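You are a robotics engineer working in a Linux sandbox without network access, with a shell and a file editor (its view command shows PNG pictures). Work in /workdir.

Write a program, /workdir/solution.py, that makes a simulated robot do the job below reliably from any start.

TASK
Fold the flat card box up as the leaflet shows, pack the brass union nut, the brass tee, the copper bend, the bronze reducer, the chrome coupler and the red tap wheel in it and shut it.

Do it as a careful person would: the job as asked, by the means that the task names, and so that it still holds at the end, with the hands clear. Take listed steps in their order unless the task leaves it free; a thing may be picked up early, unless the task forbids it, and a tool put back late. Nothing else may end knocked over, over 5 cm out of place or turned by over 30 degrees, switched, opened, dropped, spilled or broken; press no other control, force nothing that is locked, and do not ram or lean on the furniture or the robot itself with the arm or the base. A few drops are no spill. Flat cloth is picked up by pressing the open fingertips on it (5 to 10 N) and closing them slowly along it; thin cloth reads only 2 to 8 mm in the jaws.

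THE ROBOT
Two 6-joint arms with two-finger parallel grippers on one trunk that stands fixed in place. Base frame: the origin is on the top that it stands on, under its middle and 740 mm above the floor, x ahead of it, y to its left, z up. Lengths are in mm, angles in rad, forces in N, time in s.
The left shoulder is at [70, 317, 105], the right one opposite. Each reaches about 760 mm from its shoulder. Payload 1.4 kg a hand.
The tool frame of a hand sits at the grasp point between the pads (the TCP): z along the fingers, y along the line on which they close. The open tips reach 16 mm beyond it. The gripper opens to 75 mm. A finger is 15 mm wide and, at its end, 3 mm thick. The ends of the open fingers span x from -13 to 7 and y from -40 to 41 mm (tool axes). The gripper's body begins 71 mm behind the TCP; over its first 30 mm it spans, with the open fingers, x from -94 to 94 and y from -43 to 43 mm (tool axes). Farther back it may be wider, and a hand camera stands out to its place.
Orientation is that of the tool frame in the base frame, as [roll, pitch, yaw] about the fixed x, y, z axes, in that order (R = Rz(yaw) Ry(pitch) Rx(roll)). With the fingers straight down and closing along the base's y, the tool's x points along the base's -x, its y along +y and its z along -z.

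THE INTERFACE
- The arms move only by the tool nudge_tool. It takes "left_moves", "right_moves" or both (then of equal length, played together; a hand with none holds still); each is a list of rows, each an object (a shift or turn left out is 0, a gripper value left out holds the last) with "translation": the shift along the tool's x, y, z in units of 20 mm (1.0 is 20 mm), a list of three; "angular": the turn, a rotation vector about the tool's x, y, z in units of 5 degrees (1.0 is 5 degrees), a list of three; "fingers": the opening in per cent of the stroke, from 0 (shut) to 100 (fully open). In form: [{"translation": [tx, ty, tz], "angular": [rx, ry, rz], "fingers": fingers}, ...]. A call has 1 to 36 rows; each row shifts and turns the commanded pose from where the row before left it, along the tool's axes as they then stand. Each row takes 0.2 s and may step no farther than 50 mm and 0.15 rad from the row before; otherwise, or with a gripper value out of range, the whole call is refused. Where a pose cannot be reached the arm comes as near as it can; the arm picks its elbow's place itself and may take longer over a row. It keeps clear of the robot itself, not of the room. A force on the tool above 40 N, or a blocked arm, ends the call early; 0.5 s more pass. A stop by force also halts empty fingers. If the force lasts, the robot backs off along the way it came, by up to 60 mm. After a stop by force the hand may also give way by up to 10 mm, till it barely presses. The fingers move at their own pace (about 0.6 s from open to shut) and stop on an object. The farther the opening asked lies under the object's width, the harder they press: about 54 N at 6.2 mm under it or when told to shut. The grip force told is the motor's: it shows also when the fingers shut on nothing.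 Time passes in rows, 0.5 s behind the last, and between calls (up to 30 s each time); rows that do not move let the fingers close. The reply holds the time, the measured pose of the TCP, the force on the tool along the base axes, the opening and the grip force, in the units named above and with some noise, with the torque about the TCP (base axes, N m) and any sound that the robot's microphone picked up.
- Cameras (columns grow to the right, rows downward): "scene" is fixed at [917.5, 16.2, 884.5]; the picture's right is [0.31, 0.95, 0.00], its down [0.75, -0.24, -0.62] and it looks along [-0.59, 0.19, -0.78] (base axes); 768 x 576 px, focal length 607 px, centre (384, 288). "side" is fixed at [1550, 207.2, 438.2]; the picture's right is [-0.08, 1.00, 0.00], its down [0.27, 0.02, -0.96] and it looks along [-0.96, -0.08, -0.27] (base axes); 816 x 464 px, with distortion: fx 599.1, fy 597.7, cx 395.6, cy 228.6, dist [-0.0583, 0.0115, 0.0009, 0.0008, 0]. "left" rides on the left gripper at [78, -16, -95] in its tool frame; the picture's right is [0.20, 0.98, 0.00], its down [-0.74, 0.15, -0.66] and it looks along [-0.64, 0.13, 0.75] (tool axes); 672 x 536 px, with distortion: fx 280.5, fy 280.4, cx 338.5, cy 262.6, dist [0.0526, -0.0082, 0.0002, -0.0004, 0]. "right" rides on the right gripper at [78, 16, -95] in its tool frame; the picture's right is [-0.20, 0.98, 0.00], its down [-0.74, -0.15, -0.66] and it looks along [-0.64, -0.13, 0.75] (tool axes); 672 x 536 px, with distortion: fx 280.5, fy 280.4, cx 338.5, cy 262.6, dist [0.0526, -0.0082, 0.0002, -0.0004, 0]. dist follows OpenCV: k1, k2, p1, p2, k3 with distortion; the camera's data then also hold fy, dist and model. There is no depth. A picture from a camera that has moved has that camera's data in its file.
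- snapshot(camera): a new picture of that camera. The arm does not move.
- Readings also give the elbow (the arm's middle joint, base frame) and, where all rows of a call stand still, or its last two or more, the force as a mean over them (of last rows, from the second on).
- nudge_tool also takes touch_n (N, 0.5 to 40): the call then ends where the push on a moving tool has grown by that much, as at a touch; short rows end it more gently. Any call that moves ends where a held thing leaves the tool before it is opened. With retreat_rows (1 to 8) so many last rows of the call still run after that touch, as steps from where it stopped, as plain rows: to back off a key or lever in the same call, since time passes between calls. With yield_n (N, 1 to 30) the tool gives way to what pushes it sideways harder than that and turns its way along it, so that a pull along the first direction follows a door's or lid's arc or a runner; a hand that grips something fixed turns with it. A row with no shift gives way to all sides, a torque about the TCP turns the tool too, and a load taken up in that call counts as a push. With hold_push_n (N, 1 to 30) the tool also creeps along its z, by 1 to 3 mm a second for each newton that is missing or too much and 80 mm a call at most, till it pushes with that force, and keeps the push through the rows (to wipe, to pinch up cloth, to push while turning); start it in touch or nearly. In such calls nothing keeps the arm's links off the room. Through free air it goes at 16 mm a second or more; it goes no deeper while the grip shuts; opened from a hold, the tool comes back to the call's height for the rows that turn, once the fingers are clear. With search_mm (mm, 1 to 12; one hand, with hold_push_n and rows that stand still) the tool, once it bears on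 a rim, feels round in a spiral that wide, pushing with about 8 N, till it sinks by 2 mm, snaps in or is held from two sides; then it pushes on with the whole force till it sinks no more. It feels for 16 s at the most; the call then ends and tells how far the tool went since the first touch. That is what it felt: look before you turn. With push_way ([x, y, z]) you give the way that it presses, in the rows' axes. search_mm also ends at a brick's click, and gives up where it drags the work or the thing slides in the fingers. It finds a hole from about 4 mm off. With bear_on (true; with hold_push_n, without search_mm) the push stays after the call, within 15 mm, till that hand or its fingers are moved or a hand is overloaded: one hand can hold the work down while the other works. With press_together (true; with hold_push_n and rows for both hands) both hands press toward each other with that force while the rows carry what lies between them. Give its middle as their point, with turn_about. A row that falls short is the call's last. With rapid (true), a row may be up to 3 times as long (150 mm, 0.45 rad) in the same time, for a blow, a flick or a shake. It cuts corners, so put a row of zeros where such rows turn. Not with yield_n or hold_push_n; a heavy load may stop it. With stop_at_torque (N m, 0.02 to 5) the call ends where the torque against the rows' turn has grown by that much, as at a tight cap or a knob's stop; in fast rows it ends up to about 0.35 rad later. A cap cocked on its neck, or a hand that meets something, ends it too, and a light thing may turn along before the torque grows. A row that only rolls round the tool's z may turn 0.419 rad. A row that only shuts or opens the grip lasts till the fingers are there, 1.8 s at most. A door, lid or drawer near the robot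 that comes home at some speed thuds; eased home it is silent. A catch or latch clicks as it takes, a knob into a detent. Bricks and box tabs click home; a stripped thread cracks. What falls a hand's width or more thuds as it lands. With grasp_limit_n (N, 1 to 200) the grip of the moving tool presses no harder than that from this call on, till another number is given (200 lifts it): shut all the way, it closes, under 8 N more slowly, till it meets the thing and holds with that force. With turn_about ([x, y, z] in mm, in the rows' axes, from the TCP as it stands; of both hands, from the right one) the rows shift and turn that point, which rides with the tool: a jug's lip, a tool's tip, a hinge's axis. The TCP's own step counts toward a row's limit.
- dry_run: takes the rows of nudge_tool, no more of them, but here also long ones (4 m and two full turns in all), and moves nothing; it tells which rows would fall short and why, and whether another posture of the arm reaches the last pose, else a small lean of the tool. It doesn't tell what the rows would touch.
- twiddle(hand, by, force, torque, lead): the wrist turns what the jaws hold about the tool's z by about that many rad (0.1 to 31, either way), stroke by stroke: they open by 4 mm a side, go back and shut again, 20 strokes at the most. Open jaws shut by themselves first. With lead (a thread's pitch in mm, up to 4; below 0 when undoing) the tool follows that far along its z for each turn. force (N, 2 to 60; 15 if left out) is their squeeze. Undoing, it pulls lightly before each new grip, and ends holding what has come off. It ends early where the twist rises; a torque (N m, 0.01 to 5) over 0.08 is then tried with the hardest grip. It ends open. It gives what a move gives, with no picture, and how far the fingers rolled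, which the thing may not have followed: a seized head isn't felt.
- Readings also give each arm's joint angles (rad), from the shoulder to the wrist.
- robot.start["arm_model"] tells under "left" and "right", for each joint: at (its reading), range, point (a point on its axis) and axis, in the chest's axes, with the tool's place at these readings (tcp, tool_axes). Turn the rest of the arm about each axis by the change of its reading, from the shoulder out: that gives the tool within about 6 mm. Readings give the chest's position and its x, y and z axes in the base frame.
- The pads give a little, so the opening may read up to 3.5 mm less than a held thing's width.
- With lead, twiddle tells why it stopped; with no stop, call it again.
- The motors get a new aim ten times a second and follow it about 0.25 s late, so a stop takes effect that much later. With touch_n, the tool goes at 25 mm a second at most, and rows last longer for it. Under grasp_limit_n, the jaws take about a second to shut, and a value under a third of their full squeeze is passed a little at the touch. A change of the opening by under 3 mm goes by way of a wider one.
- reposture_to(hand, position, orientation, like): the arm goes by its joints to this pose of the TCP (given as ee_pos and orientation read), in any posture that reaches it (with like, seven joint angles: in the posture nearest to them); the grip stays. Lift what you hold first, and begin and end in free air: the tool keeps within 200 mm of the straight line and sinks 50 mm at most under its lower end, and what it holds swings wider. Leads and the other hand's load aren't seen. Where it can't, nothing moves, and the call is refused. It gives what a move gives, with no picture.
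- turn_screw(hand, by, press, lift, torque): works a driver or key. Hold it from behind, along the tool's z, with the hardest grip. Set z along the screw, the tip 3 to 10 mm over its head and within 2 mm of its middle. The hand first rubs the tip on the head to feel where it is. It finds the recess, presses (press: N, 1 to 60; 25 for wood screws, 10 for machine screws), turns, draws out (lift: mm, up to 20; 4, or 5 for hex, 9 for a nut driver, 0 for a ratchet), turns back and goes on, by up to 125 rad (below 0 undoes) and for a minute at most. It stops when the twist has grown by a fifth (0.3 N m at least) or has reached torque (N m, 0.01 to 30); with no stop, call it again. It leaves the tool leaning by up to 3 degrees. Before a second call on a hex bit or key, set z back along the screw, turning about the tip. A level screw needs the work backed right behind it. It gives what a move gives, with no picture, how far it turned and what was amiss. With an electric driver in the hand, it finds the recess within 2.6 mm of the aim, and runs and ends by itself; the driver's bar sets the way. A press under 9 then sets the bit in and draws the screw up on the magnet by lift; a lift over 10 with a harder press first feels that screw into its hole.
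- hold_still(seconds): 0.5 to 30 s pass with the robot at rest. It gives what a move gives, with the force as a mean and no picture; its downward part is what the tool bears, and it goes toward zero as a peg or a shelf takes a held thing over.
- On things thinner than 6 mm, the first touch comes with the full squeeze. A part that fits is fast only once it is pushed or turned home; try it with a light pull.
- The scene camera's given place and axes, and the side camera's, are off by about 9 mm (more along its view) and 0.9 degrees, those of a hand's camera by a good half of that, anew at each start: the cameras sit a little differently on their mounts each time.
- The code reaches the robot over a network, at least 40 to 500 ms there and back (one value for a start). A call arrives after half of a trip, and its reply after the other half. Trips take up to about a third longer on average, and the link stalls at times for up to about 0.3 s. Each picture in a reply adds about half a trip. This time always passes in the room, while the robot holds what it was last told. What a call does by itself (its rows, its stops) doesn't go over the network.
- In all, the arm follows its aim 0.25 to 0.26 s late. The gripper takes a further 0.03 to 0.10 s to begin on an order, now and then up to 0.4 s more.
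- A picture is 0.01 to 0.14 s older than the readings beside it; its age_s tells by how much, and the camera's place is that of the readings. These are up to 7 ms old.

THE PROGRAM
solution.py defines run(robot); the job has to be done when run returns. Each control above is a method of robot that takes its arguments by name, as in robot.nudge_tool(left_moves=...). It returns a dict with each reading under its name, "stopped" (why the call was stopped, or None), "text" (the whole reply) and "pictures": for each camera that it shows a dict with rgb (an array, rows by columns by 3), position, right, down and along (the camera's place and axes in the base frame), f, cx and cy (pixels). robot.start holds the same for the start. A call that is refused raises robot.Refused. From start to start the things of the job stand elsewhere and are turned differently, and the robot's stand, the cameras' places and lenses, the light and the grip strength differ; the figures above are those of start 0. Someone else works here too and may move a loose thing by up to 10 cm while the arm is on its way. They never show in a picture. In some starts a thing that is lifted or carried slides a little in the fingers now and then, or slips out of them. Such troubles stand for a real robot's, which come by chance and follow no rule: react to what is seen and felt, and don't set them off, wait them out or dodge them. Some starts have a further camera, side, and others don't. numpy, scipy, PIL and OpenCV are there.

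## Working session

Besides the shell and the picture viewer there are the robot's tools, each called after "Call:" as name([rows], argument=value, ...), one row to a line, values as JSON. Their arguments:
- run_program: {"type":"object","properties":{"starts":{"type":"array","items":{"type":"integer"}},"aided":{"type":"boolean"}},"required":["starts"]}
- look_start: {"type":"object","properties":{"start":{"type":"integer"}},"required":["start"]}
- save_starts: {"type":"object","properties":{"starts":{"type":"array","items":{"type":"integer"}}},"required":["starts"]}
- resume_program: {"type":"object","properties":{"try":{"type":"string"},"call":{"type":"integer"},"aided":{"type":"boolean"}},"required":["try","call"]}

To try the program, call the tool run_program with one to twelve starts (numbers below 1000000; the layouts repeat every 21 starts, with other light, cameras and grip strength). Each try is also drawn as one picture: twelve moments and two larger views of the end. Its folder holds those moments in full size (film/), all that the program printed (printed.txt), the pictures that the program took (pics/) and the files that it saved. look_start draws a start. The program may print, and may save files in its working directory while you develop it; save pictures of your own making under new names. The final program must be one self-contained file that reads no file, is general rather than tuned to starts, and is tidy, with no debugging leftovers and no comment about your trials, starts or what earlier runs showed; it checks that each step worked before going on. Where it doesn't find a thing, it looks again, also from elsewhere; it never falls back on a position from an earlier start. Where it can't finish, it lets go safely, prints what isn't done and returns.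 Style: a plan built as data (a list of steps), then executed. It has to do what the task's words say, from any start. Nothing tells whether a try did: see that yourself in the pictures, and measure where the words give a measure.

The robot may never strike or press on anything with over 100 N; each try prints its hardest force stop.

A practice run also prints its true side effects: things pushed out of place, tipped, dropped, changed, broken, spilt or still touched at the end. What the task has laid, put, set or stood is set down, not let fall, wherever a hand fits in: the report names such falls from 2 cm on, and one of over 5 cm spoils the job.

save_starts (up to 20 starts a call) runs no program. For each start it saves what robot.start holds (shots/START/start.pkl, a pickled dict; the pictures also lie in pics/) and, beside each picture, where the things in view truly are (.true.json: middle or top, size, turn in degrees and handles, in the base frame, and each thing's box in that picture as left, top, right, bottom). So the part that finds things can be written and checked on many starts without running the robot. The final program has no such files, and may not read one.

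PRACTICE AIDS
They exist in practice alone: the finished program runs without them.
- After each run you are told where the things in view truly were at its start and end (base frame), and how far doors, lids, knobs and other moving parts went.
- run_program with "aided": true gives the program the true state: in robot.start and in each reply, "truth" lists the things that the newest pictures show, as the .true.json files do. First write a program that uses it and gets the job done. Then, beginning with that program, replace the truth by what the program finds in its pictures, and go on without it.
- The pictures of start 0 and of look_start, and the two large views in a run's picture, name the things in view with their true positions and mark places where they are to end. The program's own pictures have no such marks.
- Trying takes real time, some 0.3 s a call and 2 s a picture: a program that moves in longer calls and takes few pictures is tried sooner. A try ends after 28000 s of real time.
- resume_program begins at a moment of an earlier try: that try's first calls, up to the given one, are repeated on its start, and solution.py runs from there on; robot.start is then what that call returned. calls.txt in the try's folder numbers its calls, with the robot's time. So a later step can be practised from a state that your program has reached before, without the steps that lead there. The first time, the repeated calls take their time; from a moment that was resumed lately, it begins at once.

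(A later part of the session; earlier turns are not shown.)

Call:
run_program(starts=[1,13,2,5,8,17], aided=true)

```text
start 1: the program ran to its end; ended at 899 s after 527 calls; force stops 0; side effects: none; picture: runs/079_start1/film.png
truly, at the start (base frame, mm): flat card box middle [272.0, 98.0, 2.0], turned 25.0 degrees; brass union nut middle [571.0, 439.0, 12.0], turned -113.0 degrees; flat card box inside top [271.0, 99.0, 3.0], turned 25.0 degrees; brass tee middle [546.0, 382.0, 14.0], turned -113.0 degrees; copper bend middle [520.0, 317.0, 13.0], turned -113.0 degrees; bronze reducer middle [636.0, 412.0, 14.0], turned -113.0 degrees; chrome coupler middle [612.0, 354.0, 14.0], turned -113.0 degrees; red tap wheel middle [588.0, 297.0, 13.0], turned -113.0 degrees; pink t-shirt middle [361.0, 523.0, 35.0], its own corners (two of the hem, then the upper outer ends) [[415.0, 462.0, 2.0], [349.0, 503.0, 1.0], [419.0, 604.0, 1.0], [353.0, 428.0, 3.0]], the middle of its top edge [334.0, 625.0, 2.0], 17% lying open; flat card box lid flap middle [161.0, 333.0, 2.0], turned to 0.0 degrees (shut 90.0, open 0.0); flat card box inner wall middle [333.0, -32.0, 2.0], turned to 0.0 degrees (shut 90.0, open 0.0); flat card box wall top middle [322.0, -9.0, 2.0], turned to -0.0 degrees (shut 90.0, open 0.0); flat card box right lid wing middle [293.0, 308.0, 2.0], turned to 0.0 degrees (shut 90.0, open 0.0); flat card box left front ear middle [205.0, -38.0, 2.0], turned to -0.0 degrees (shut 90.0, open 0.0); flat card box front wall middle [311.0, 15.0, 2.0], turned to -0.0 degrees (shut 90.0, open 0.0); flat card box lid middle [196.0, 259.0, 2.0], turned to -0.0 degrees (shut 90.0, open 0.0)
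truly, at the end (base frame, mm): flat card box middle [322.0, -31.0, 2.0], turned 44.0 degrees; brass union nut middle [251.0, -32.0, 11.0], turned -173.0 degrees; flat card box inside top [321.0, -29.0, 3.0], turned 44.0 degrees; brass tee middle [296.0, -5.0, 13.0], turned 133.0 degrees; copper bend middle [333.0, 30.0, 12.0], turned -138.0 degrees; bronze reducer middle [285.0, -66.0, 13.0], turned 164.0 degrees; chrome coupler middle [612.0, 352.0, 14.0], turned -113.0 degrees; red tap wheel middle [588.0, 295.0, 13.0], turned -113.0 degrees; pink t-shirt middle [361.0, 523.0, 35.0], its own corners (two of the hem, then the upper outer ends) [[415.0, 462.0, 2.0], [349.0, 503.0, 1.0], [419.0, 604.0, 1.0], [353.0, 428.0, 3.0]], the middle of its top edge [334.0, 625.0, 2.0], 17% lying open; fittings tray middle [583.0, 364.0, 6.0], turned -113.0 degrees; flat card box right lid wing middle [275.0, 149.0, 64.0], turned to 94.7 degrees (shut 90.0, open 0.0); flat card box left front ear middle [320.0, -125.0, 23.0], turned to 89.6 degrees (shut 90.0, open 0.0); flat card box lid flap middle [165.0, 132.0, 97.0], turned to 52.2 degrees (shut 90.0, open 0.0); flat card box right back ear middle [330.0, 64.0, 24.0], turned to 97.2 degrees (shut 90.0, open 0.0); flat card box lid middle [206.0, 90.0, 48.0], turned to 7.1 degrees (shut 90.0, open 0.0); flat card box wall top middle [368.0, -78.0, 47.0], turned to 86.9 degrees (shut 90.0, open 0.0)
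truly, parts that move: flat card box lid flap turns from 90 (shut) to 0 (open) degrees: 0 at the start, 0 to 93.7 on the way, 52.2 at the end; flat card box inner wall turns from 90 (shut) to 0 (open) degrees: 0 at the start, 0 to 109.5 on the way, 92.1 at the end; flat card box wall top turns from 90 (shut) to 0 (open) degrees: -0 at the start, -0 to 98.4 on the way, 86.9 at the end; flat card box right lid wing turns from 90 (shut) to 0 (open) degrees: 0 at the start, 0 to 168.3 on the way, 94.7 at the end; flat card box left front ear turns from 90 (shut) to 0 (open) degrees: -0 at the start, -4.5 to 145.2 on the way, 89.6 at the end; flat card box front wall turns from 90 (shut) to 0 (open) degrees: -0 at the start, -0.9 to 91.7 on the way, 89.4 at the end; flat card box lid turns from 90 (shut) to 0 (open) degrees: -0 at the start, -1.1 to 26 on the way, 7.1 at the end; flat card box right front ear turns from 90 (shut) to 0 (open) degrees: -0 at the start, -2.5 to 149.6 on the way, 89.6 at the end
for chrome coupler way 0 w38 head -65 pitch 20 at [470.2  77.9] 0.1s
   view 137 l true (-48.8 51.7 -1.0) lfe
     find_fittings wheel 0.69 e(7 8) 0.5s
   view 138 s true (-48.8 51.7 -1.0) lfe
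     find_fittings nut 0.68 e(11 4), tee 0.65 e(4 11 2), bend 0.73 e(9 -2 3), reducer 0.65 e(8 6), coupler 0.70 e(7 -5 -178), wheel 0.92 e(8 -9) 0.7s
     grasp_for chrome coupler way 0 w38 head -65 pitch 25 at [472.   74.3] 0.1s
   view 139 l true (-48.8 51.7 -1.0) lfe
     find_fittings wheel 0.68 e(4 9) 0.6s
   view 140 s true (-48.8 51.7 -1.0) lfe
     find_fittings nut 0.68 e(11 4), tee 0.66 e(4 9 2), bend 0.74 e(9 -2 3), reducer 0.64 e(6 6), coupler 0.70 e(7 -5 -178), wheel 0.92 e(8 -9) 0.9s
     grasp_for chrome coupler way 0 w38 head -65 pitch 25 at [472.   74.3] 0.1s
   view 141 l true (-48.8 51.7 -1.0) lfe
     find_fittings wheel 0.70 e(4 4) 0.5s
   view 142 s true (-48.8 51.7 -1.0) lfe
     find_fittings nut 0.69 e(11 4), tee 0.66 e(4 9 2), bend 0.73 e(9 -2 3), reducer 0.64 e(7 5), coupler 0.80 e(8 -6 -178), wheel 0.92 e(8 -9) 0.9s
     grasp_for chrome coupler way 0 w38 head -65 pitch 20 at [470.3  74.9] 0.1s
   view 143 l true (-48.8 51.7 -1.0) lfe
     find_fittings wheel 0.69 e(7 5) 0.5s
   view 144 s true (-48.8 51.7 -1.0) lfe
     find_fittings nut 0.69 e(11 4), tee 0.65 e(4 9 2), bend 0.75 e(9 -2 3), reducer 0.64 e(6 6), coupler 0.79 e(8 -6 -172), wheel 0.92 e(8 -9) 0.8s
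     grasp_for chrome coupler way 0 w38 head -59 pitch 20 at [470.1  74.8] 0.1s
   view 145 l true (-48.8 51.7 -1.0) lfe
     find_fittings wheel 0.75 e(7 5) 0.5s
   view 146 s true (-48.8 51.7 -1.0) lfe
     find_fittings nut 0.68 e(11 4), tee 0.66 e(4 9 2), bend 0.74 e(9 -2 3), reducer 0.64 e(8 6), coupler 0.58 e(7 -5 -172), wheel 0.89 e(8 -9) 0.9s
     grasp_for chrome coupler way 0 w38 head -59 pitch 20 at [471.6  74.8] 0.1s
   view 147 l true (-48.8 51.7 -1.0) lfe
     find_fittings wheel 0.74 e(4 3) 0.5s
Trouble in the step 'pack the chrome coupler': the chrome coupler does not stay in one place.
   view 148 l true (-48.8 51.7 -1.0) rbe
     find_box (-59.4 53.3 -0.6) q0.25 0.1s
     find_box (-59.4 53.2 -0.7) q0.25 0.1s
     find_fittings nut 0.64 e(9 8), tee 0.81 e(-1 10 1), bend 0.68 e(10 2 -4), reducer 0.82 e(6 9) 0.4s
   view 149 l true (-48.8 51.7 -1.0) wt=
     find_box (-56.4 51.3 -1.1) q0.26 0.0s
     find_box (-56.6 40.9 -0.5) q0.28 0.1s
     find_fittings tee 0.60 e(-15 8 -131), bend 0.68 e(8 12 2), reducer 0.85 e(-4 16) 0.5s
FAILED
END 27 call 527 t 899 real 1547

start 13: the program ran to its end; ended at 842 s after 503 calls; force stops 0; side effects: none; picture: runs/079_start13/film.png
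truly, at the start (base frame, mm): flat card box middle [194.0, 74.0, 2.0], turned 33.0 degrees; brass union nut middle [387.0, 200.0, 12.0], turned -41.0 degrees; flat card box inside top [193.0, 75.0, 3.0], turned 33.0 degrees; brass tee middle [432.0, 158.0, 14.0], turned -41.0 degrees; copper bend middle [486.0, 113.0, 13.0], turned -41.0 degrees; bronze reducer middle [433.0, 253.0, 14.0], turned -41.0 degrees; chrome coupler middle [479.0, 212.0, 14.0], turned -41.0 degrees; red tap wheel middle [526.0, 171.0, 13.0], turned -41.0 degrees; fittings tray middle [458.0, 188.0, 6.0], turned -41.0 degrees; flat card box right back ear middle [243.0, 215.0, 2.0], turned to 0.0 degrees (shut 90.0, open 0.0); pink t-shirt middle [326.0, 487.0, 35.0], its own corners (two of the hem, then the upper outer ends) [[380.0, 427.0, 2.0], [313.0, 468.0, 1.0], [384.0, 568.0, 1.0], [317.0, 393.0, 3.0]], the middle of its top edge [298.0, 589.0, 2.0], 17% lying open; flat card box right side middle [294.0, 139.0, 2.0], turned to 0.0 degrees (shut 90.0, open 0.0); flat card box right lid wing middle [185.0, 285.0, 2.0], turned to 0.0 degrees (shut 90.0, open 0.0); flat card box right front ear middle [346.0, 61.0, 2.0], turned to -0.0 degrees (shut 90.0, open 0.0); flat card box inner wall middle [273.0, -46.0, 2.0], turned to 0.0 degrees (shut 90.0, open 0.0); flat card box back wall middle [144.0, 150.0, 2.0], turned to -0.0 degrees (shut 90.0, open 0.0)
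truly, at the end (base frame, mm): flat card box middle [276.0, 5.0, 2.0], turned 4.0 degrees; brass union nut middle [220.0, 36.0, 11.0], turned -114.0 degrees; flat card box inside top [276.0, 7.0, 3.0], turned 4.0 degrees; brass tee middle [269.0, 39.0, 13.0], turned -87.0 degrees; copper bend middle [322.0, 35.0, 12.0], turned -86.0 degrees; bronze reducer middle [222.0, -12.0, 13.0], turned -125.0 degrees; chrome coupler middle [274.0, -5.0, 13.0], turned -86.0 degrees; red tap wheel middle [327.0, -5.0, 12.0], turned -132.0 degrees; pink t-shirt middle [326.0, 487.0, 35.0], its own corners (two of the hem, then the upper outer ends) [[380.0, 427.0, 2.0], [313.0, 468.0, 1.0], [384.0, 568.0, 1.0], [317.0, 393.0, 3.0]], the middle of its top edge [298.0, 589.0, 2.0], 17% lying open; fittings tray middle [457.0, 183.0, 6.0], turned -42.0 degrees; flat card box right back ear middle [342.0, 76.0, 24.0], turned to 89.6 degrees (shut 90.0, open 0.0); flat card box back wall middle [271.0, 75.0, 24.0], turned to 87.4 degrees (shut 90.0, open 0.0); flat card box wall top middle [281.0, -61.0, 47.0], turned to 89.9 degrees (shut 90.0, open 0.0); flat card box left back ear middle [201.0, 66.0, 24.0], turned to 89.6 degrees (shut 90.0, open 0.0); flat card box front wall middle [281.0, -64.0, 24.0], turned to 89.4 degrees (shut 90.0, open 0.0); flat card box right front ear middle [349.0, -56.0, 24.0], turned to 89.6 degrees (shut 90.0, open 0.0)
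truly, parts that move: flat card box right back ear turns from 90 (shut) to 0 (open) degrees: 0 at the start, -1.1 to 172 on the way, 89.6 at the end; flat card box right side turns from 90 (shut) to 0 (open) degrees: 0 at the start, 0 to 136.3 on the way, 89.3 at the end; flat card box right lid wing turns from 90 (shut) to 0 (open) degrees: 0 at the start, 0 to 168.8 on the way, 94.2 at the end; flat card box right front ear turns from 90 (shut) to 0 (open) degrees: -0 at the start, -3.7 to 146 on the way, 89.6 at the end; flat card box inner wall turns from 90 (shut) to 0 (open) degrees: 0 at the start, 0 to 108 on the way, 90.6 at the end; flat card box back wall turns from 90 (shut) to 0 (open) degrees: -0 at the start, -2.5 to 90.9 on the way, 87.4 at the end; flat card box wall top turns from 90 (shut) to 0 (open) degrees: -0 at the start, -0 to 98.7 on the way, 89.9 at the end; flat card box lid turns from 90 (shut) to 0 (open) degrees: -0 at the start, -1.3 to 95.3 on the way, 95.3 at the end
ue (-53.8 111.8 -41.0) l
   view 109 l true (-53.8 111.8 -41.0) l
   view 110 r true (-53.8 111.8 -41.0) l
     find_box (-69.2 117.2 -43.5) q0.14 1.0s
     find_box (-69.2 118.7 -43.8) q0.15 0.9s
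     find_box (-69.2 117.2 -43.5) q0.17 0.8s
     find_box (-69.9 116.6 -44.2) q0.28 0.7s
     find_box (-75.9 109.9 -43.8) q0.30 0.7s
     find_box (-69.1 115.8 -44.8) q0.15 0.7s
     find_box (-69.8 116.5 -44.8) q0.16 0.5s
     find_box (-93.6 126.1 -43.8) q0.20 0.8s
     find_box (-70.5 115.8 -43.8) q0.20 1.0s
  CHECK True bw 80/90.8 lid 62/51.9 f 35/52.0
STEP 30 tuck the flap in call 477 t 777 real 1343
   view 111 s true (-55.9 109.7 -41.0) l
   view 112 l true (-55.9 109.7 -41.0) l
   view 113 r true (-55.9 109.7 -41.0) l
     find_box (-91.2 95.4 -43.5) q0.11 0.9s
     find_box (-91.2 95.4 -43.5) q0.12 0.8s
     find_box (-117.9 121.3 -44.2) q0.15 0.6s
     find_box (-115.7 119.0 -43.2) q0.16 0.6s
     find_box (-116.4 119.8 -43.5) q0.18 0.6s
     find_box (-68.6 103.0 -40.5) q0.17 0.5s
     find_box (-69.7 115.0 -43.8) q0.32 0.5s
     find_box (-70.4 114.3 -44.5) q0.24 0.7s
     find_box (-96.3 96.0 -45.8) q0.15 0.7s
  CHECK False bw 90/90.8 lid 83/83.4 f 38/47.7
Not yet done: tuck the flap in.
   view 114 s true (-55.9 109.7 -41.0) l
   view 115 l true (-55.9 109.7 -41.0) l
   view 116 r true (-55.9 109.7 -41.0) l
     find_box (-71.8 114.2 -44.2) q0.25 0.9s
     find_box (-72.5 114.9 -43.8) q0.24 0.8s
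     find_box (-72.5 114.9 -43.8) q0.28 0.8s
     find_box (-72.5 114.9 -44.2) q0.25 0.7s
     find_box (-71.8 114.2 -43.5) q0.32 0.6s
     find_box (-73.9 110.6 -43.8) q0.22 0.5s
     find_box (-71.8 112.9 -44.2) q0.33 0.5s
     find_box (-71.1 113.6 -43.8) q0.42 0.7s
     find_box (-74.0 114.9 -43.8) q0.36 0.8s
  CHECK True bw 90/86.7 lid 83/87.8 f 96/90.1
STEP 31 press the lid home call 495 t 815 real 1436
   view 117 s true (-55.9 109.7 -41.0) w
   view 118 l true (-55.9 109.7 -41.0) w
   view 119 r true (-55.9 109.7 -41.0) w
     find_box (-74.0 117.8 -43.8) q0.24 1.1s
     find_box (-69.2 122.8 -43.5) q0.24 1.0s
     find_box (-73.3 117.1 -44.2) q0.23 0.8s
     find_box (-74.0 117.8 -43.8) q0.26 0.7s
     find_box (-79.6 112.0 -42.8) q0.26 0.6s
     find_box (-73.3 118.5 -43.5) q0.23 0.5s
     find_box (-69.8 117.8 -44.8) q0.27 0.5s
     find_box (-70.4 114.3 -43.8) q0.37 0.8s
     find_box (-70.4 114.3 -43.8) q0.46 0.8s
  CHECK True bw 89/87.4 lid 92/95.3 f 88/82.5
STEP 32 take the hands away call 501 t 830 real 1467
END 33 call 503 t 842 real 1476

start 2: the program ran to its end; ended at 804 s after 482 calls; force stops 0; side effects: none; picture: runs/079_start2/film.png
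truly, at the start (base frame, mm): flat card box middle [251.0, 76.0, 2.0], turned 38.0 degrees; brass union nut middle [429.0, 251.0, 12.0], turned -39.0 degrees; flat card box inside top [250.0, 77.0, 3.0], turned 38.0 degrees; brass tee middle [476.0, 211.0, 14.0], turned -39.0 degrees; copper bend middle [531.0, 168.0, 13.0], turned -39.0 degrees; bronze reducer middle [473.0, 306.0, 14.0], turned -39.0 degrees; chrome coupler middle [521.0, 267.0, 14.0], turned -39.0 degrees; red tap wheel middle [569.0, 228.0, 13.0], turned -39.0 degrees; fittings tray middle [501.0, 242.0, 6.0], turned -39.0 degrees; flat card box right back ear middle [289.0, 221.0, 2.0], turned to 0.0 degrees (shut 90.0, open 0.0); flat card box right side middle [345.0, 149.0, 2.0], turned to 0.0 degrees (shut 90.0, open 0.0); flat card box right lid wing middle [226.0, 285.0, 2.0], turned to 0.0 degrees (shut 90.0, open 0.0); pink t-shirt middle [326.0, 487.0, 35.0], its own corners (two of the hem, then the upper outer ends) [[380.0, 427.0, 2.0], [313.0, 468.0, 1.0], [384.0, 568.0, 1.0], [317.0, 393.0, 3.0]], the middle of its top edge [298.0, 589.0, 2.0], 17% lying open; flat card box right front ear middle [403.0, 74.0, 2.0], turned to -0.0 degrees (shut 90.0, open 0.0); flat card box back wall middle [195.0, 148.0, 2.0], turned to -0.0 degrees (shut 90.0, open 0.0); flat card box inner wall middle [339.0, -37.0, 2.0], turned to 0.0 degrees (shut 90.0, open 0.0)
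truly, at the end (base frame, mm): flat card box middle [268.0, 3.0, 2.0], turned 1.0 degrees; brass union nut middle [215.0, 27.0, 11.0], turned -145.0 degrees; flat card box inside top [268.0, 5.0, 3.0], turned 1.0 degrees; brass tee middle [266.0, 34.0, 13.0], turned -89.0 degrees; copper bend middle [316.0, 30.0, 12.0], turned -89.0 degrees; bronze reducer middle [213.0, -9.0, 13.0], turned -142.0 degrees; chrome coupler middle [265.0, -6.0, 13.0], turned -168.0 degrees; red tap wheel middle [318.0, -7.0, 12.0], turned -125.0 degrees; pink t-shirt middle [326.0, 487.0, 35.0], its own corners (two of the hem, then the upper outer ends) [[380.0, 427.0, 2.0], [313.0, 468.0, 1.0], [384.0, 568.0, 1.0], [317.0, 393.0, 3.0]], the middle of its top edge [298.0, 589.0, 2.0], 17% lying open; fittings tray middle [504.0, 233.0, 6.0], turned -39.0 degrees; flat card box right back ear middle [338.0, 69.0, 24.0], turned to 93.9 degrees (shut 90.0, open 0.0); flat card box back wall middle [267.0, 73.0, 24.0], turned to 87.9 degrees (shut 90.0, open 0.0); flat card box right front ear middle [338.0, -61.0, 24.0], turned to 89.6 degrees (shut 90.0, open 0.0); flat card box wall top middle [270.0, -63.0, 47.0], turned to 87.9 degrees (shut 90.0, open 0.0); flat card box front wall middle [270.0, -66.0, 24.0], turned to 89.3 degrees (shut 90.0, open 0.0); flat card box left back ear middle [196.0, 66.0, 24.0], turned to 93.6 degrees (shut 90.0, open 0.0)
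truly, parts that move: flat card box right back ear turns from 90 (shut) to 0 (open) degrees: 0 at the start, -1.1 to 172 on the way, 93.9 at the end; flat card box right side turns from 90 (shut) to 0 (open) degrees: 0 at the start, 0 to 136 on the way, 89.2 at the end; flat card box right lid wing turns from 90 (shut) to 0 (open) degrees: 0 at the start, 0 to 169.2 on the way, 95.2 at the end; flat card box right front ear turns from 90 (shut) to 0 (open) degrees: -0 at the start, -3.2 to 150.9 on the way, 89.6 at the end; flat card box back wall turns from 90 (shut) to 0 (open) degrees: -0 at the start, -4.4 to 90.8 on the way, 87.9 at the end; flat card box inner wall turns from 90 (shut) to 0 (open) degrees: 0 at the start, 0 to 109.9 on the way, 91.2 at the end; flat card box wall top turns from 90 (shut) to 0 (open) degrees: -0 at the start, -0 to 98.2 on the way, 87.9 at the end; flat card box lid turns from 90 (shut) to 0 (open) degrees: -0 at the start, -1 to 95 on the way, 95 at the end
w 99 l true (-53.8 51.0 -0.0) rw=
   view 100 r true (-53.8 51.0 -0.0) wt=
     find_box (-62.1 49.8 -0.6) q0.26 0.1s
     find_box (-62.1 49.8 -0.5) q0.26 0.3s
     find_box (-62.1 49.8 -0.6) q0.00 0.0s
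     find_box (-62.1 49.8 -0.6) q0.00 0.0s
   view 101 l true (-62.3 114.6 -44.0) i
   view 102 r true (-62.3 114.6 -44.0) i
     find_box (-69.2 114.9 -43.6) q0.32 0.0s
     find_box (-69.1 115.7 -43.1) q0.31 0.2s
   view 103 l true (-62.3 114.6 -44.0) f
   view 104 r true (-62.3 114.6 -44.0) f
     find_box (-70.2 115.8 -43.2) q0.25 0.1s
     find_box (-72.3 116.7 -44.3) q0.25 0.2s
   view 105 s true (-62.3 114.6 -44.0) l
   view 106 l true (-62.3 114.6 -44.0) l
   view 107 r true (-62.3 114.6 -44.0) l
     find_box (-68.8 118.7 -44.2) q0.10 1.1s
     find_box (-68.1 118.0 -44.2) q0.14 0.9s
     find_box (-76.4 110.6 -41.9) q0.13 0.8s
     find_box (-70.2 117.2 -43.2) q0.29 0.7s
     find_box (-75.7 111.4 -43.2) q0.20 0.6s
     find_box (-70.2 117.2 -43.2) q0.23 0.6s
     find_box (-68.8 117.2 -44.9) q0.18 0.6s
     find_box (-68.1 118.0 -44.2) q0.18 0.9s
     find_box (-71.0 117.9 -43.2) q0.16 0.9s
  CHECK True bw 90/90.8 lid 54/53.9 f 55/52.3
STEP 30 tuck the flap in call 465 t 756 real 1323
   view 108 s true (-63.0 113.9 -44.0) l
   view 109 l true (-63.0 113.9 -44.0) l
   view 110 r true (-63.0 113.9 -44.0) l
     find_box (-69.5 117.9 -43.9) q0.21 1.1s
     find_box (-68.8 117.3 -43.9) q0.22 0.8s
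     find_box (-68.8 117.3 -43.9) q0.25 0.7s
     find_box (-70.2 117.2 -43.2) q0.21 0.6s
     find_box (-69.5 117.9 -43.6) q0.25 0.6s
     find_box (-70.2 115.8 -43.6) q0.21 0.5s
     find_box (-67.4 117.3 -43.9) q0.23 0.5s
     find_box (-68.1 116.6 -43.6) q0.33 0.7s
     find_box (-69.5 117.9 -43.9) q0.34 0.8s
  CHECK True bw 89/89.8 lid 92/87.1 f 88/92.4
STEP 31 press the lid home call 474 t 775 real 1365
   view 111 s true (-63.0 113.9 -44.0) w
   view 112 l true (-63.0 113.9 -44.0) w
   view 113 r true (-63.0 113.9 -44.0) w
     find_box (-68.1 118.0 -44.2) q0.23 1.4s
     find_box (-68.1 118.0 -44.2) q0.24 1.1s
     find_box (-68.1 116.5 -44.2) q0.22 0.8s
     find_box (-70.2 118.6 -43.9) q0.23 0.7s
     find_box (-68.1 118.0 -44.2) q0.23 0.7s
     find_box (-69.5 117.9 -44.9) q0.25 0.7s
     find_box (-67.4 120.1 -44.9) q0.27 0.7s
     find_box (-68.8 118.7 -43.9) q0.36 1.0s
     find_box (-68.1 118.0 -44.2) q0.43 1.0s
  CHECK True bw 89/87.9 lid 92/95.0 f 88/84.7
STEP 32 take the hands away call 480 t 790 real 1400
END 33 call 482 t 804 real 1412

start 5: the program ran to its end; ended at 816 s after 486 calls; force stops 0; side effects: none; picture: runs/079_start5/film.png
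truly, at the start (base frame, mm): flat card box middle [237.0, 87.0, 2.0], turned 55.0 degrees; brass union nut middle [442.0, 268.0, 12.0], turned -14.0 degrees; flat card box inside top [235.0, 88.0, 3.0], turned 55.0 degrees; brass tee middle [502.0, 252.0, 14.0], turned -14.0 degrees; copper bend middle [570.0, 237.0, 13.0], turned -14.0 degrees; bronze reducer middle [459.0, 336.0, 14.0], turned -14.0 degrees; chrome coupler middle [519.0, 321.0, 14.0], turned -14.0 degrees; red tap wheel middle [579.0, 307.0, 13.0], turned -14.0 degrees; pink t-shirt middle [313.0, 499.0, 31.0], its own corners (two of the hem, then the upper outer ends) [[379.0, 426.0, 2.0], [313.0, 469.0, 1.0], [384.0, 569.0, 1.0], [318.0, 393.0, 4.0]], the middle of its top edge [300.0, 591.0, 2.0], 18% lying open; flat card box left front ear middle [246.0, -65.0, 2.0], turned to -0.0 degrees (shut 90.0, open 0.0); flat card box inner wall middle [354.0, 5.0, 2.0], turned to 0.0 degrees (shut 90.0, open 0.0); flat card box wall top middle [333.0, 19.0, 2.0], turned to -0.0 degrees (shut 90.0, open 0.0); flat card box right lid wing middle [150.0, 280.0, 2.0], turned to 0.0 degrees (shut 90.0, open 0.0); flat card box front wall middle [312.0, 34.0, 2.0], turned to -0.0 degrees (shut 90.0, open 0.0); flat card box left side middle [168.0, -11.0, 2.0], turned to 0.0 degrees (shut 90.0, open 0.0); flat card box right back ear middle [230.0, 236.0, 2.0], turned to 0.0 degrees (shut 90.0, open 0.0)
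truly, at the end (base frame, mm): flat card box middle [264.0, 1.0, 2.0], turned 2.0 degrees; brass union nut middle [210.0, 26.0, 11.0], turned -116.0 degrees; flat card box inside top [264.0, 3.0, 3.0], turned 2.0 degrees; brass tee middle [260.0, 34.0, 13.0], turned -91.0 degrees; copper bend middle [313.0, 32.0, 12.0], turned -87.0 degrees; bronze reducer middle [212.0, -14.0, 13.0], turned -115.0 degrees; chrome coupler middle [261.0, -10.0, 13.0], turned -90.0 degrees; red tap wheel middle [314.0, -9.0, 12.0], turned -112.0 degrees; pink t-shirt middle [313.0, 499.0, 31.0], its own corners (two of the hem, then the upper outer ends) [[379.0, 426.0, 2.0], [313.0, 469.0, 1.0], [384.0, 569.0, 1.0], [318.0, 393.0, 4.0]], the middle of its top edge [300.0, 591.0, 2.0], 18% lying open; fittings tray middle [514.0, 279.0, 6.0], turned -12.0 degrees; flat card box right back ear middle [333.0, 69.0, 24.0], turned to 90.4 degrees (shut 90.0, open 0.0); flat card box back wall middle [262.0, 71.0, 24.0], turned to 87.5 degrees (shut 90.0, open 0.0); flat card box wall top middle [266.0, -65.0, 47.0], turned to 87.6 degrees (shut 90.0, open 0.0); flat card box right front ear middle [334.0, -63.0, 24.0], turned to 89.6 degrees (shut 90.0, open 0.0); flat card box front wall middle [266.0, -68.0, 24.0], turned to 89.3 degrees (shut 90.0, open 0.0); flat card box left back ear middle [191.0, 64.0, 24.0], turned to 90.4 degrees (shut 90.0, open 0.0)
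truly, parts that move: flat card box left front ear turns from 90 (shut) to 0 (open) degrees: -0 at the start, -3.9 to 146.7 on the way, 89.6 at the end; flat card box inner wall turns from 90 (shut) to 0 (open) degrees: 0 at the start, 0 to 108.7 on the way, 91.5 at the end; flat card box wall top turns from 90 (shut) to 0 (open) degrees: -0 at the start, -0 to 97.6 on the way, 87.6 at the end; flat card box right lid wing turns from 90 (shut) to 0 (open) degrees: 0 at the start, 0 to 167.4 on the way, 93.9 at the end; flat card box front wall turns from 90 (shut) to 0 (open) degrees: -0 at the start, -0.6 to 92 on the way, 89.3 at the end; flat card box left side turns from 90 (shut) to 0 (open) degrees: 0 at the start, 0 to 136.3 on the way, 89.7 at the end; flat card box right back ear turns from 90 (shut) to 0 (open) degrees: 0 at the start, -1.5 to 172 on the way, 90.4 at the end; flat card box right side turns from 90 (shut) to 0 (open) degrees: 0 at the start, 0 to 135 on the way, 89.2 at the end
 view 99 l true (-55.9 53.1 -0.0) rw=
   view 100 r true (-55.9 53.1 -0.0) wt=
     find_box (-62.3 53.6 0.7) q0.26 0.1s
     find_box (-62.3 53.6 0.7) q0.27 0.2s
     find_box (-62.3 53.6 0.7) q0.00 0.0s
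     find_box (-62.3 53.6 0.7) q0.00 0.0s
   view 101 l true (-66.5 116.0 -43.0) i
   view 102 r true (-66.5 116.0 -43.0) i
     find_box (-72.7 117.5 -43.5) q0.32 0.1s
     find_box (-72.8 117.5 -43.3) q0.33 0.3s
   view 103 l true (-66.5 116.0 -43.0) f
   view 104 r true (-66.5 116.0 -43.0) f
     find_box (-71.5 118.0 -41.7) q0.27 0.1s
     find_box (-71.6 118.0 -41.7) q0.27 0.2s
   view 105 s true (-66.5 116.0 -43.0) l
   view 106 l true (-66.5 116.0 -43.0) l
   view 107 r true (-66.5 116.0 -43.0) l
     find_box (-76.0 122.2 -43.0) q0.10 0.8s
     find_box (-69.4 118.7 -43.7) q0.11 0.8s
     find_box (-87.2 132.0 -42.7) q0.11 0.7s
     find_box (-72.3 118.7 -43.4) q0.29 0.6s
     find_box (-74.5 120.7 -42.7) q0.18 0.5s
     find_box (-71.5 118.0 -43.4) q0.21 0.5s
     find_box (-70.9 118.7 -44.4) q0.13 0.5s
     find_box (-70.9 118.7 -43.7) q0.19 0.6s
     find_box (-70.8 117.3 -43.7) q0.18 0.7s
  CHECK True bw 90/90.8 lid 54/53.7 f 55/52.1
STEP 30 tuck the flap in call 469 t 773 real 1357
   view 108 s true (-67.2 115.3 -43.0) l
   view 109 l true (-67.2 115.3 -43.0) l
   view 110 r true (-67.2 115.3 -43.0) l
     find_box (-71.5 116.6 -43.0) q0.17 0.6s
     find_box (-72.2 117.3 -42.7) q0.16 0.6s
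     find_box (-72.2 117.3 -42.7) q0.19 0.5s
     find_box (-78.0 122.8 -43.0) q0.19 0.5s
     find_box (-69.3 114.5 -42.7) q0.21 0.5s
     find_box (-73.0 119.4 -45.0) q0.11 0.4s
     find_box (-77.3 116.6 -47.4) q0.14 0.4s
     find_box (-72.2 117.3 -43.0) q0.23 0.5s
     find_box (-69.3 114.5 -43.0) q0.26 0.5s
  CHECK True bw 89/88.0 lid 92/89.9 f 88/89.4
STEP 31 press the lid home call 478 t 791 real 1394
   view 111 s true (-67.2 115.3 -43.0) w
   view 112 l true (-67.2 115.3 -43.0) w
   view 113 r true (-67.2 115.3 -43.0) w
     find_box (-72.2 117.3 -43.0) q0.18 0.8s
     find_box (-67.5 122.4 -43.0) q0.19 0.8s
     find_box (-72.9 116.5 -43.0) q0.15 0.6s
     find_box (-72.3 118.7 -43.7) q0.19 0.5s
     find_box (-72.9 116.5 -43.0) q0.19 0.5s
     find_box (-70.9 118.7 -42.7) q0.19 0.5s
     find_box (-69.6 121.6 -43.4) q0.24 0.4s
     find_box (-71.0 121.6 -45.0) q0.25 0.6s
     find_box (-72.3 117.3 -43.0) q0.37 0.7s
  CHECK True bw 89/87.5 lid 92/95.4 f 88/84.1
STEP 32 take the hands away call 484 t 805 real 1427
END 33 call 486 t 816 real 1437

start 8: the program ran to its end; ended at 885 s after 511 calls; force stops 0; side effects: none; picture: runs/079_start8/film.png
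truly, at the start (base frame, mm): flat card box middle [207.0, 99.0, 2.0], turned 24.0 degrees; brass union nut middle [535.0, 226.0, 12.0], turned 146.0 degrees; flat card box inside top [206.0, 100.0, 3.0], turned 24.0 degrees; brass tee middle [484.0, 262.0, 14.0], turned 146.0 degrees; copper bend middle [425.0, 299.0, 13.0], turned 146.0 degrees; bronze reducer middle [496.0, 168.0, 14.0], turned 146.0 degrees; chrome coupler middle [444.0, 202.0, 14.0], turned 146.0 degrees; red tap wheel middle [393.0, 237.0, 13.0], turned 146.0 degrees; fittings tray middle [462.0, 229.0, 6.0], turned 146.0 degrees; flat card box right back ear middle [279.0, 230.0, 2.0], turned to 0.0 degrees (shut 90.0, open 0.0); flat card box right lid wing middle [234.0, 308.0, 2.0], turned to 0.0 degrees (shut 90.0, open 0.0); flat card box right side middle [316.0, 147.0, 2.0], turned to 0.0 degrees (shut 90.0, open 0.0); pink t-shirt middle [326.0, 487.0, 35.0], its own corners (two of the hem, then the upper outer ends) [[380.0, 427.0, 2.0], [313.0, 468.0, 1.0], [384.0, 568.0, 1.0], [317.0, 393.0, 3.0]], the middle of its top edge [298.0, 589.0, 2.0], 17% lying open; flat card box right front ear middle [354.0, 60.0, 2.0], turned to -0.0 degrees (shut 90.0, open 0.0); flat card box back wall middle [170.0, 183.0, 2.0], turned to -0.0 degrees (shut 90.0, open 0.0); flat card box lid middle [135.0, 262.0, 2.0], turned to -0.0 degrees (shut 90.0, open 0.0)
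truly, at the end (base frame, mm): flat card box middle [264.0, 7.0, 2.0], turned 1.0 degrees; brass union nut middle [210.0, 34.0, 11.0], turned 32.0 degrees; flat card box inside top [264.0, 8.0, 3.0], turned 1.0 degrees; brass tee middle [263.0, 39.0, 13.0], turned 90.0 degrees; copper bend middle [316.0, 44.0, 12.0], turned 90.0 degrees; bronze reducer middle [213.0, 1.0, 13.0], turned 62.0 degrees; chrome coupler middle [262.0, -6.0, 13.0], turned 91.0 degrees; red tap wheel middle [315.0, -1.0, 12.0], turned 57.0 degrees; pink t-shirt middle [326.0, 487.0, 35.0], its own corners (two of the hem, then the upper outer ends) [[380.0, 427.0, 2.0], [313.0, 468.0, 1.0], [384.0, 568.0, 1.0], [317.0, 393.0, 3.0]], the middle of its top edge [298.0, 589.0, 2.0], 17% lying open; fittings tray middle [459.0, 215.0, 6.0], turned 147.0 degrees; flat card box right back ear middle [334.0, 71.0, 24.0], turned to 94.8 degrees (shut 90.0, open 0.0); flat card box back wall middle [263.0, 77.0, 24.0], turned to 88.1 degrees (shut 90.0, open 0.0); flat card box right front ear middle [333.0, -58.0, 24.0], turned to 89.6 degrees (shut 90.0, open 0.0); flat card box wall top middle [265.0, -59.0, 47.0], turned to 87.2 degrees (shut 90.0, open 0.0); flat card box left back ear middle [192.0, 69.0, 24.0], turned to 94.8 degrees (shut 90.0, open 0.0); flat card box front wall middle [265.0, -63.0, 24.0], turned to 89.3 degrees (shut 90.0, open 0.0)
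truly, parts that move: flat card box right back ear turns from 90 (shut) to 0 (open) degrees: 0 at the start, -1.1 to 171.9 on the way, 94.8 at the end; flat card box right lid wing turns from 90 (shut) to 0 (open) degrees: 0 at the start, 0 to 168.7 on the way, 94.5 at the end; flat card box right side turns from 90 (shut) to 0 (open) degrees: 0 at the start, 0 to 136.1 on the way, 89.2 at the end; flat card box right front ear turns from 90 (shut) to 0 (open) degrees: -0 at the start, -3.4 to 147.1 on the way, 89.6 at the end; flat card box back wall turns from 90 (shut) to 0 (open) degrees: -0 at the start, -5.6 to 90.8 on the way, 88.1 at the end; flat card box lid turns from 90 (shut) to 0 (open) degrees: -0 at the start, -1.9 to 94.9 on the way, 94.9 at the end; flat card box inner wall turns from 90 (shut) to 0 (open) degrees: 0 at the start, -1.5 to 108.4 on the way, 91.9 at the end; flat card box lid flap turns from 90 (shut) to 0 (open) degrees: 0 at the start, 0 to 107.5 on the way, 84.8 at the end
05 l true (-58.0 52.4 -1.0) rw=
   view 106 r true (-58.0 52.4 -1.0) wt=
     find_box (-65.0 55.3 -0.6) q0.23 0.1s
     find_box (-52.5 -31.4 -24.5) q0.08 0.2s
     find_box (-65.0 55.3 -0.6) q0.00 0.0s
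     find_box (-65.0 55.3 -0.6) q0.00 0.0s
   view 107 l true (-63.7 118.9 -44.0) f
   view 108 r true (-63.7 118.9 -44.0) f
     find_box (-70.6 119.0 -43.7) q0.31 0.1s
     find_box (-70.7 119.6 -44.0) q0.31 0.2s
   view 109 l true (-63.7 118.9 -44.0) f
   view 110 r true (-63.7 118.9 -44.0) f
     find_box (-72.0 120.3 -43.7) q0.22 0.1s
     find_box (-70.7 122.9 -46.4) q0.23 0.2s
   view 111 s true (-63.0 119.6 -44.0) l
   view 112 l true (-63.0 119.6 -44.0) l
   view 113 r true (-63.0 119.6 -44.0) l
     find_box (-67.1 122.5 -43.7) q0.10 0.8s
     find_box (-66.4 121.8 -43.7) q0.12 0.9s
     find_box (-67.1 122.5 -43.4) q0.12 0.7s
     find_box (-67.8 123.2 -43.1) q0.24 0.7s
     find_box (-76.1 114.5 -44.1) q0.19 0.7s
     find_box (-68.3 120.9 -43.7) q0.17 0.5s
     find_box (-68.5 121.1 -44.4) q0.13 0.6s
     find_box (-67.8 121.8 -43.7) q0.15 0.7s
     find_box (-69.9 119.6 -44.1) q0.17 0.7s
  CHECK True bw 90/90.8 lid 54/52.2 f 55/53.1
STEP 30 tuck the flap in call 494 t 840 real 1436
   view 114 s true (-63.0 119.6 -44.0) l
   view 115 l true (-63.0 119.6 -44.0) l
   view 116 r true (-63.0 119.6 -44.0) l
     find_box (-69.2 123.2 -43.4) q0.18 0.7s
     find_box (-69.2 123.2 -43.4) q0.17 0.7s
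     find_box (-69.9 122.4 -43.7) q0.17 0.6s
     find_box (-69.9 122.4 -43.7) q0.20 0.6s
     find_box (-69.9 122.4 -44.1) q0.19 0.5s
     find_box (-69.9 122.4 -43.4) q0.16 0.5s
     find_box (-59.0 135.6 -43.7) q0.17 0.4s
     find_box (-69.2 123.2 -43.1) q0.22 0.6s
     find_box (-69.2 121.7 -43.7) q0.30 0.6s
  CHECK True bw 89/88.4 lid 92/91.0 f 88/88.7
STEP 31 press the lid home call 503 t 858 real 1475
   view 117 s true (-63.0 119.6 -44.0) w
   view 118 l true (-63.0 119.6 -44.0) w
   view 119 r true (-63.0 119.6 -44.0) w
     find_box (-59.4 126.2 -43.1) q0.16 0.9s
     find_box (-62.9 126.8 -43.7) q0.16 1.0s
     find_box (-69.9 122.4 -43.7) q0.15 0.9s
     find_box (-69.9 122.4 -43.4) q0.20 0.5s
     find_box (-68.4 121.0 -43.7) q0.17 0.5s
     find_box (-69.9 122.4 -43.1) q0.22 0.4s
     find_box (-68.5 123.9 -42.7) q0.23 0.4s
     find_box (-69.2 123.2 -43.4) q0.27 0.6s
     find_box (-68.5 122.4 -43.7) q0.35 0.6s
  CHECK True bw 89/88.1 lid 92/94.9 f 88/84.8
STEP 32 take the hands away call 509 t 873 real 1506
END 33 call 511 t 885 real 1514

start 17: the program ran to its end; ended at 850 s after 483 calls; force stops 0; side effects: none; picture: runs/079_start17/film.png
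truly, at the start (base frame, mm): flat card box middle [188.0, 17.0, 2.0], turned 52.0 degrees; brass union nut middle [513.0, 264.0, 12.0], turned 176.0 degrees; flat card box inside top [187.0, 18.0, 3.0], turned 52.0 degrees; brass tee middle [451.0, 270.0, 14.0], turned 176.0 degrees; copper bend middle [381.0, 274.0, 13.0], turned 176.0 degrees; bronze reducer middle [507.0, 194.0, 14.0], turned 176.0 degrees; chrome coupler middle [445.0, 199.0, 14.0], turned 176.0 degrees; red tap wheel middle [384.0, 204.0, 13.0], turned 176.0 degrees; fittings tray middle [448.0, 231.0, 6.0], turned 176.0 degrees; pink t-shirt middle [255.0, 416.0, 35.0], its own corners (two of the hem, then the upper outer ends) [[309.0, 356.0, 2.0], [243.0, 397.0, 1.0], [313.0, 498.0, 1.0], [247.0, 322.0, 3.0]], the middle of its top edge [228.0, 519.0, 2.0], 17% lying open; flat card box right side middle [262.0, 110.0, 2.0], turned to 0.0 degrees (shut 90.0, open 0.0); flat card box inner wall middle [300.0, -72.0, 2.0], turned to 0.0 degrees (shut 90.0, open 0.0); flat card box right back ear middle [191.0, 167.0, 2.0], turned to 0.0 degrees (shut 90.0, open 0.0); flat card box right front ear middle [336.0, 52.0, 2.0], turned to -0.0 degrees (shut 90.0, open 0.0); flat card box left front ear middle [188.0, -135.0, 2.0], turned to -0.0 degrees (shut 90.0, open 0.0); flat card box wall top middle [280.0, -56.0, 2.0], turned to -0.0 degrees (shut 90.0, open 0.0)
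truly, at the end (base frame, mm): flat card box middle [263.0, 12.0, 2.0], turned 2.0 degrees; brass union nut middle [208.0, 35.0, 11.0], turned 91.0 degrees; flat card box inside top [263.0, 14.0, 3.0], turned 2.0 degrees; brass tee middle [258.0, 46.0, 13.0], turned 103.0 degrees; copper bend middle [314.0, 49.0, 12.0], turned 90.0 degrees; bronze reducer middle [209.0, -1.0, 13.0], turned 92.0 degrees; chrome coupler middle [253.0, 2.0, 13.0], turned 91.0 degrees; red tap wheel middle [305.0, -2.0, 12.0], turned 75.0 degrees; pink t-shirt middle [255.0, 416.0, 35.0], its own corners (two of the hem, then the upper outer ends) [[309.0, 356.0, 2.0], [243.0, 397.0, 1.0], [313.0, 498.0, 1.0], [247.0, 322.0, 3.0]], the middle of its top edge [228.0, 519.0, 2.0], 17% lying open; fittings tray middle [449.0, 213.0, 6.0], turned 176.0 degrees; flat card box right back ear middle [332.0, 80.0, 24.0], turned to 89.6 degrees (shut 90.0, open 0.0); flat card box back wall middle [261.0, 82.0, 24.0], turned to 87.4 degrees (shut 90.0, open 0.0); flat card box left back ear middle [190.0, 76.0, 24.0], turned to 89.6 degrees (shut 90.0, open 0.0); flat card box right lid wing middle [354.0, 20.0, 26.0], turned to 93.4 degrees (shut 90.0, open 0.0); flat card box right side middle [360.0, 15.0, 24.0], turned to 89.7 degrees (shut 90.0, open 0.0); flat card box wall top middle [265.0, -54.0, 47.0], turned to 90.6 degrees (shut 90.0, open 0.0)
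truly, parts that move: flat card box right side turns from 90 (shut) to 0 (open) degrees: 0 at the start, 0 to 135.6 on the way, 89.7 at the end; flat card box inner wall turns from 90 (shut) to 0 (open) degrees: 0 at the start, 0 to 108.6 on the way, 90 at the end; flat card box right back ear turns from 90 (shut) to 0 (open) degrees: 0 at the start, -1.3 to 172 on the way, 89.6 at the end; flat card box right front ear turns from 90 (shut) to 0 (open) degrees: -0 at the start, -2.3 to 146.7 on the way, 89.6 at the end; flat card box left front ear turns from 90 (shut) to 0 (open) degrees: -0 at the start, -11.1 to 147.6 on the way, 89.6 at the end; flat card box wall top turns from 90 (shut) to 0 (open) degrees: -0 at the start, -0 to 100.7 on the way, 90.6 at the end; flat card box front wall turns from 90 (shut) to 0 (open) degrees: -0 at the start, -0.6 to 91.6 on the way, 89.4 at the end; flat card box right lid wing turns from 90 (shut) to 0 (open) degrees: 0 at the start, 0 to 168.5 on the way, 93.4 at the end
ue (-65.1 117.5 -44.0) l
   view 104 l true (-65.1 117.5 -44.0) l
   view 105 r true (-65.1 117.5 -44.0) l
     find_box (-70.6 120.8 -43.0) q0.11 1.1s
     find_box (-69.9 121.5 -44.0) q0.15 1.0s
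     find_box (-70.6 120.8 -43.3) q0.17 0.8s
     find_box (-72.1 120.7 -44.0) q0.24 0.7s
     find_box (-70.6 120.8 -43.3) q0.22 0.6s
     find_box (-66.5 126.4 -43.3) q0.15 0.6s
     find_box (-70.6 120.7 -43.7) q0.17 0.6s
     find_box (-70.6 120.7 -43.3) q0.20 0.7s
     find_box (-71.3 120.0 -43.7) q0.20 0.9s
  CHECK True bw 90/90.8 lid 54/51.8 f 55/52.4
STEP 30 tuck the flap in call 457 t 782 real 1359
   view 106 s true (-60.1 123.8 -43.0) l
   view 107 l true (-60.1 123.8 -43.0) l
   view 108 r true (-60.1 123.8 -43.0) l
     find_box (-84.8 123.3 -43.3) q0.09 0.9s
     find_box (-84.9 123.2 -43.0) q0.10 1.1s
     find_box (-76.9 115.7 -43.0) q0.14 0.7s
     find_box (-83.4 122.0 -43.3) q0.14 0.6s
     find_box (-77.0 116.1 -42.7) q0.16 0.6s
     find_box (-82.9 123.9 -47.0) q0.11 0.5s
     find_box (-65.8 125.7 -43.7) q0.24 0.5s
     find_box (-65.8 125.7 -44.0) q0.18 0.6s
     find_box (-82.7 121.2 -44.0) q0.15 0.8s
  CHECK False bw 90/90.6 lid 83/85.3 f 38/36.1
Not yet done: tuck the flap in.
   view 109 s true (-60.1 123.8 -43.0) l
   view 110 l true (-60.1 123.8 -43.0) l
   view 111 r true (-60.1 123.8 -43.0) l
     find_box (-66.5 126.4 -43.7) q0.17 0.8s
     find_box (-65.8 127.1 -44.0) q0.18 0.7s
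     find_box (-66.5 126.4 -43.7) q0.24 0.5s
     find_box (-65.8 125.7 -43.7) q0.24 0.6s
     find_box (-67.3 127.1 -43.7) q0.25 0.5s
     find_box (-71.7 132.6 -45.3) q0.14 0.5s
     find_box (-67.2 124.3 -43.3) q0.24 0.5s
     find_box (-65.8 125.7 -43.7) q0.31 0.6s
     find_box (-65.9 125.6 -43.7) q0.27 0.7s
  CHECK True bw 90/86.8 lid 83/88.3 f 96/89.8
STEP 31 press the lid home call 475 t 822 real 1451
   view 112 s true (-60.1 123.8 -43.0) w
   view 113 l true (-60.1 123.8 -43.0) w
   view 114 r true (-60.1 123.8 -43.0) w
     find_box (-67.3 128.5 -43.3) q0.20 1.1s
     find_box (-67.3 128.5 -43.7) q0.20 1.0s
     find_box (-73.5 123.5 -42.0) q0.19 0.8s
     find_box (-67.3 128.5 -43.7) q0.26 0.7s
     find_box (-72.8 124.1 -43.3) q0.25 0.6s
     find_box (-67.3 127.1 -43.7) q0.23 0.6s
     find_box (-62.4 129.3 -44.3) q0.25 0.6s
     find_box (-66.6 127.8 -43.3) q0.32 0.8s
     find_box (-63.7 125.0 -43.3) q0.41 0.9s
  CHECK True bw 89/87.4 lid 92/95.4 f 88/82.4
STEP 32 take the hands away call 481 t 837 real 1481
END 33 call 483 t 850 real 1490
```

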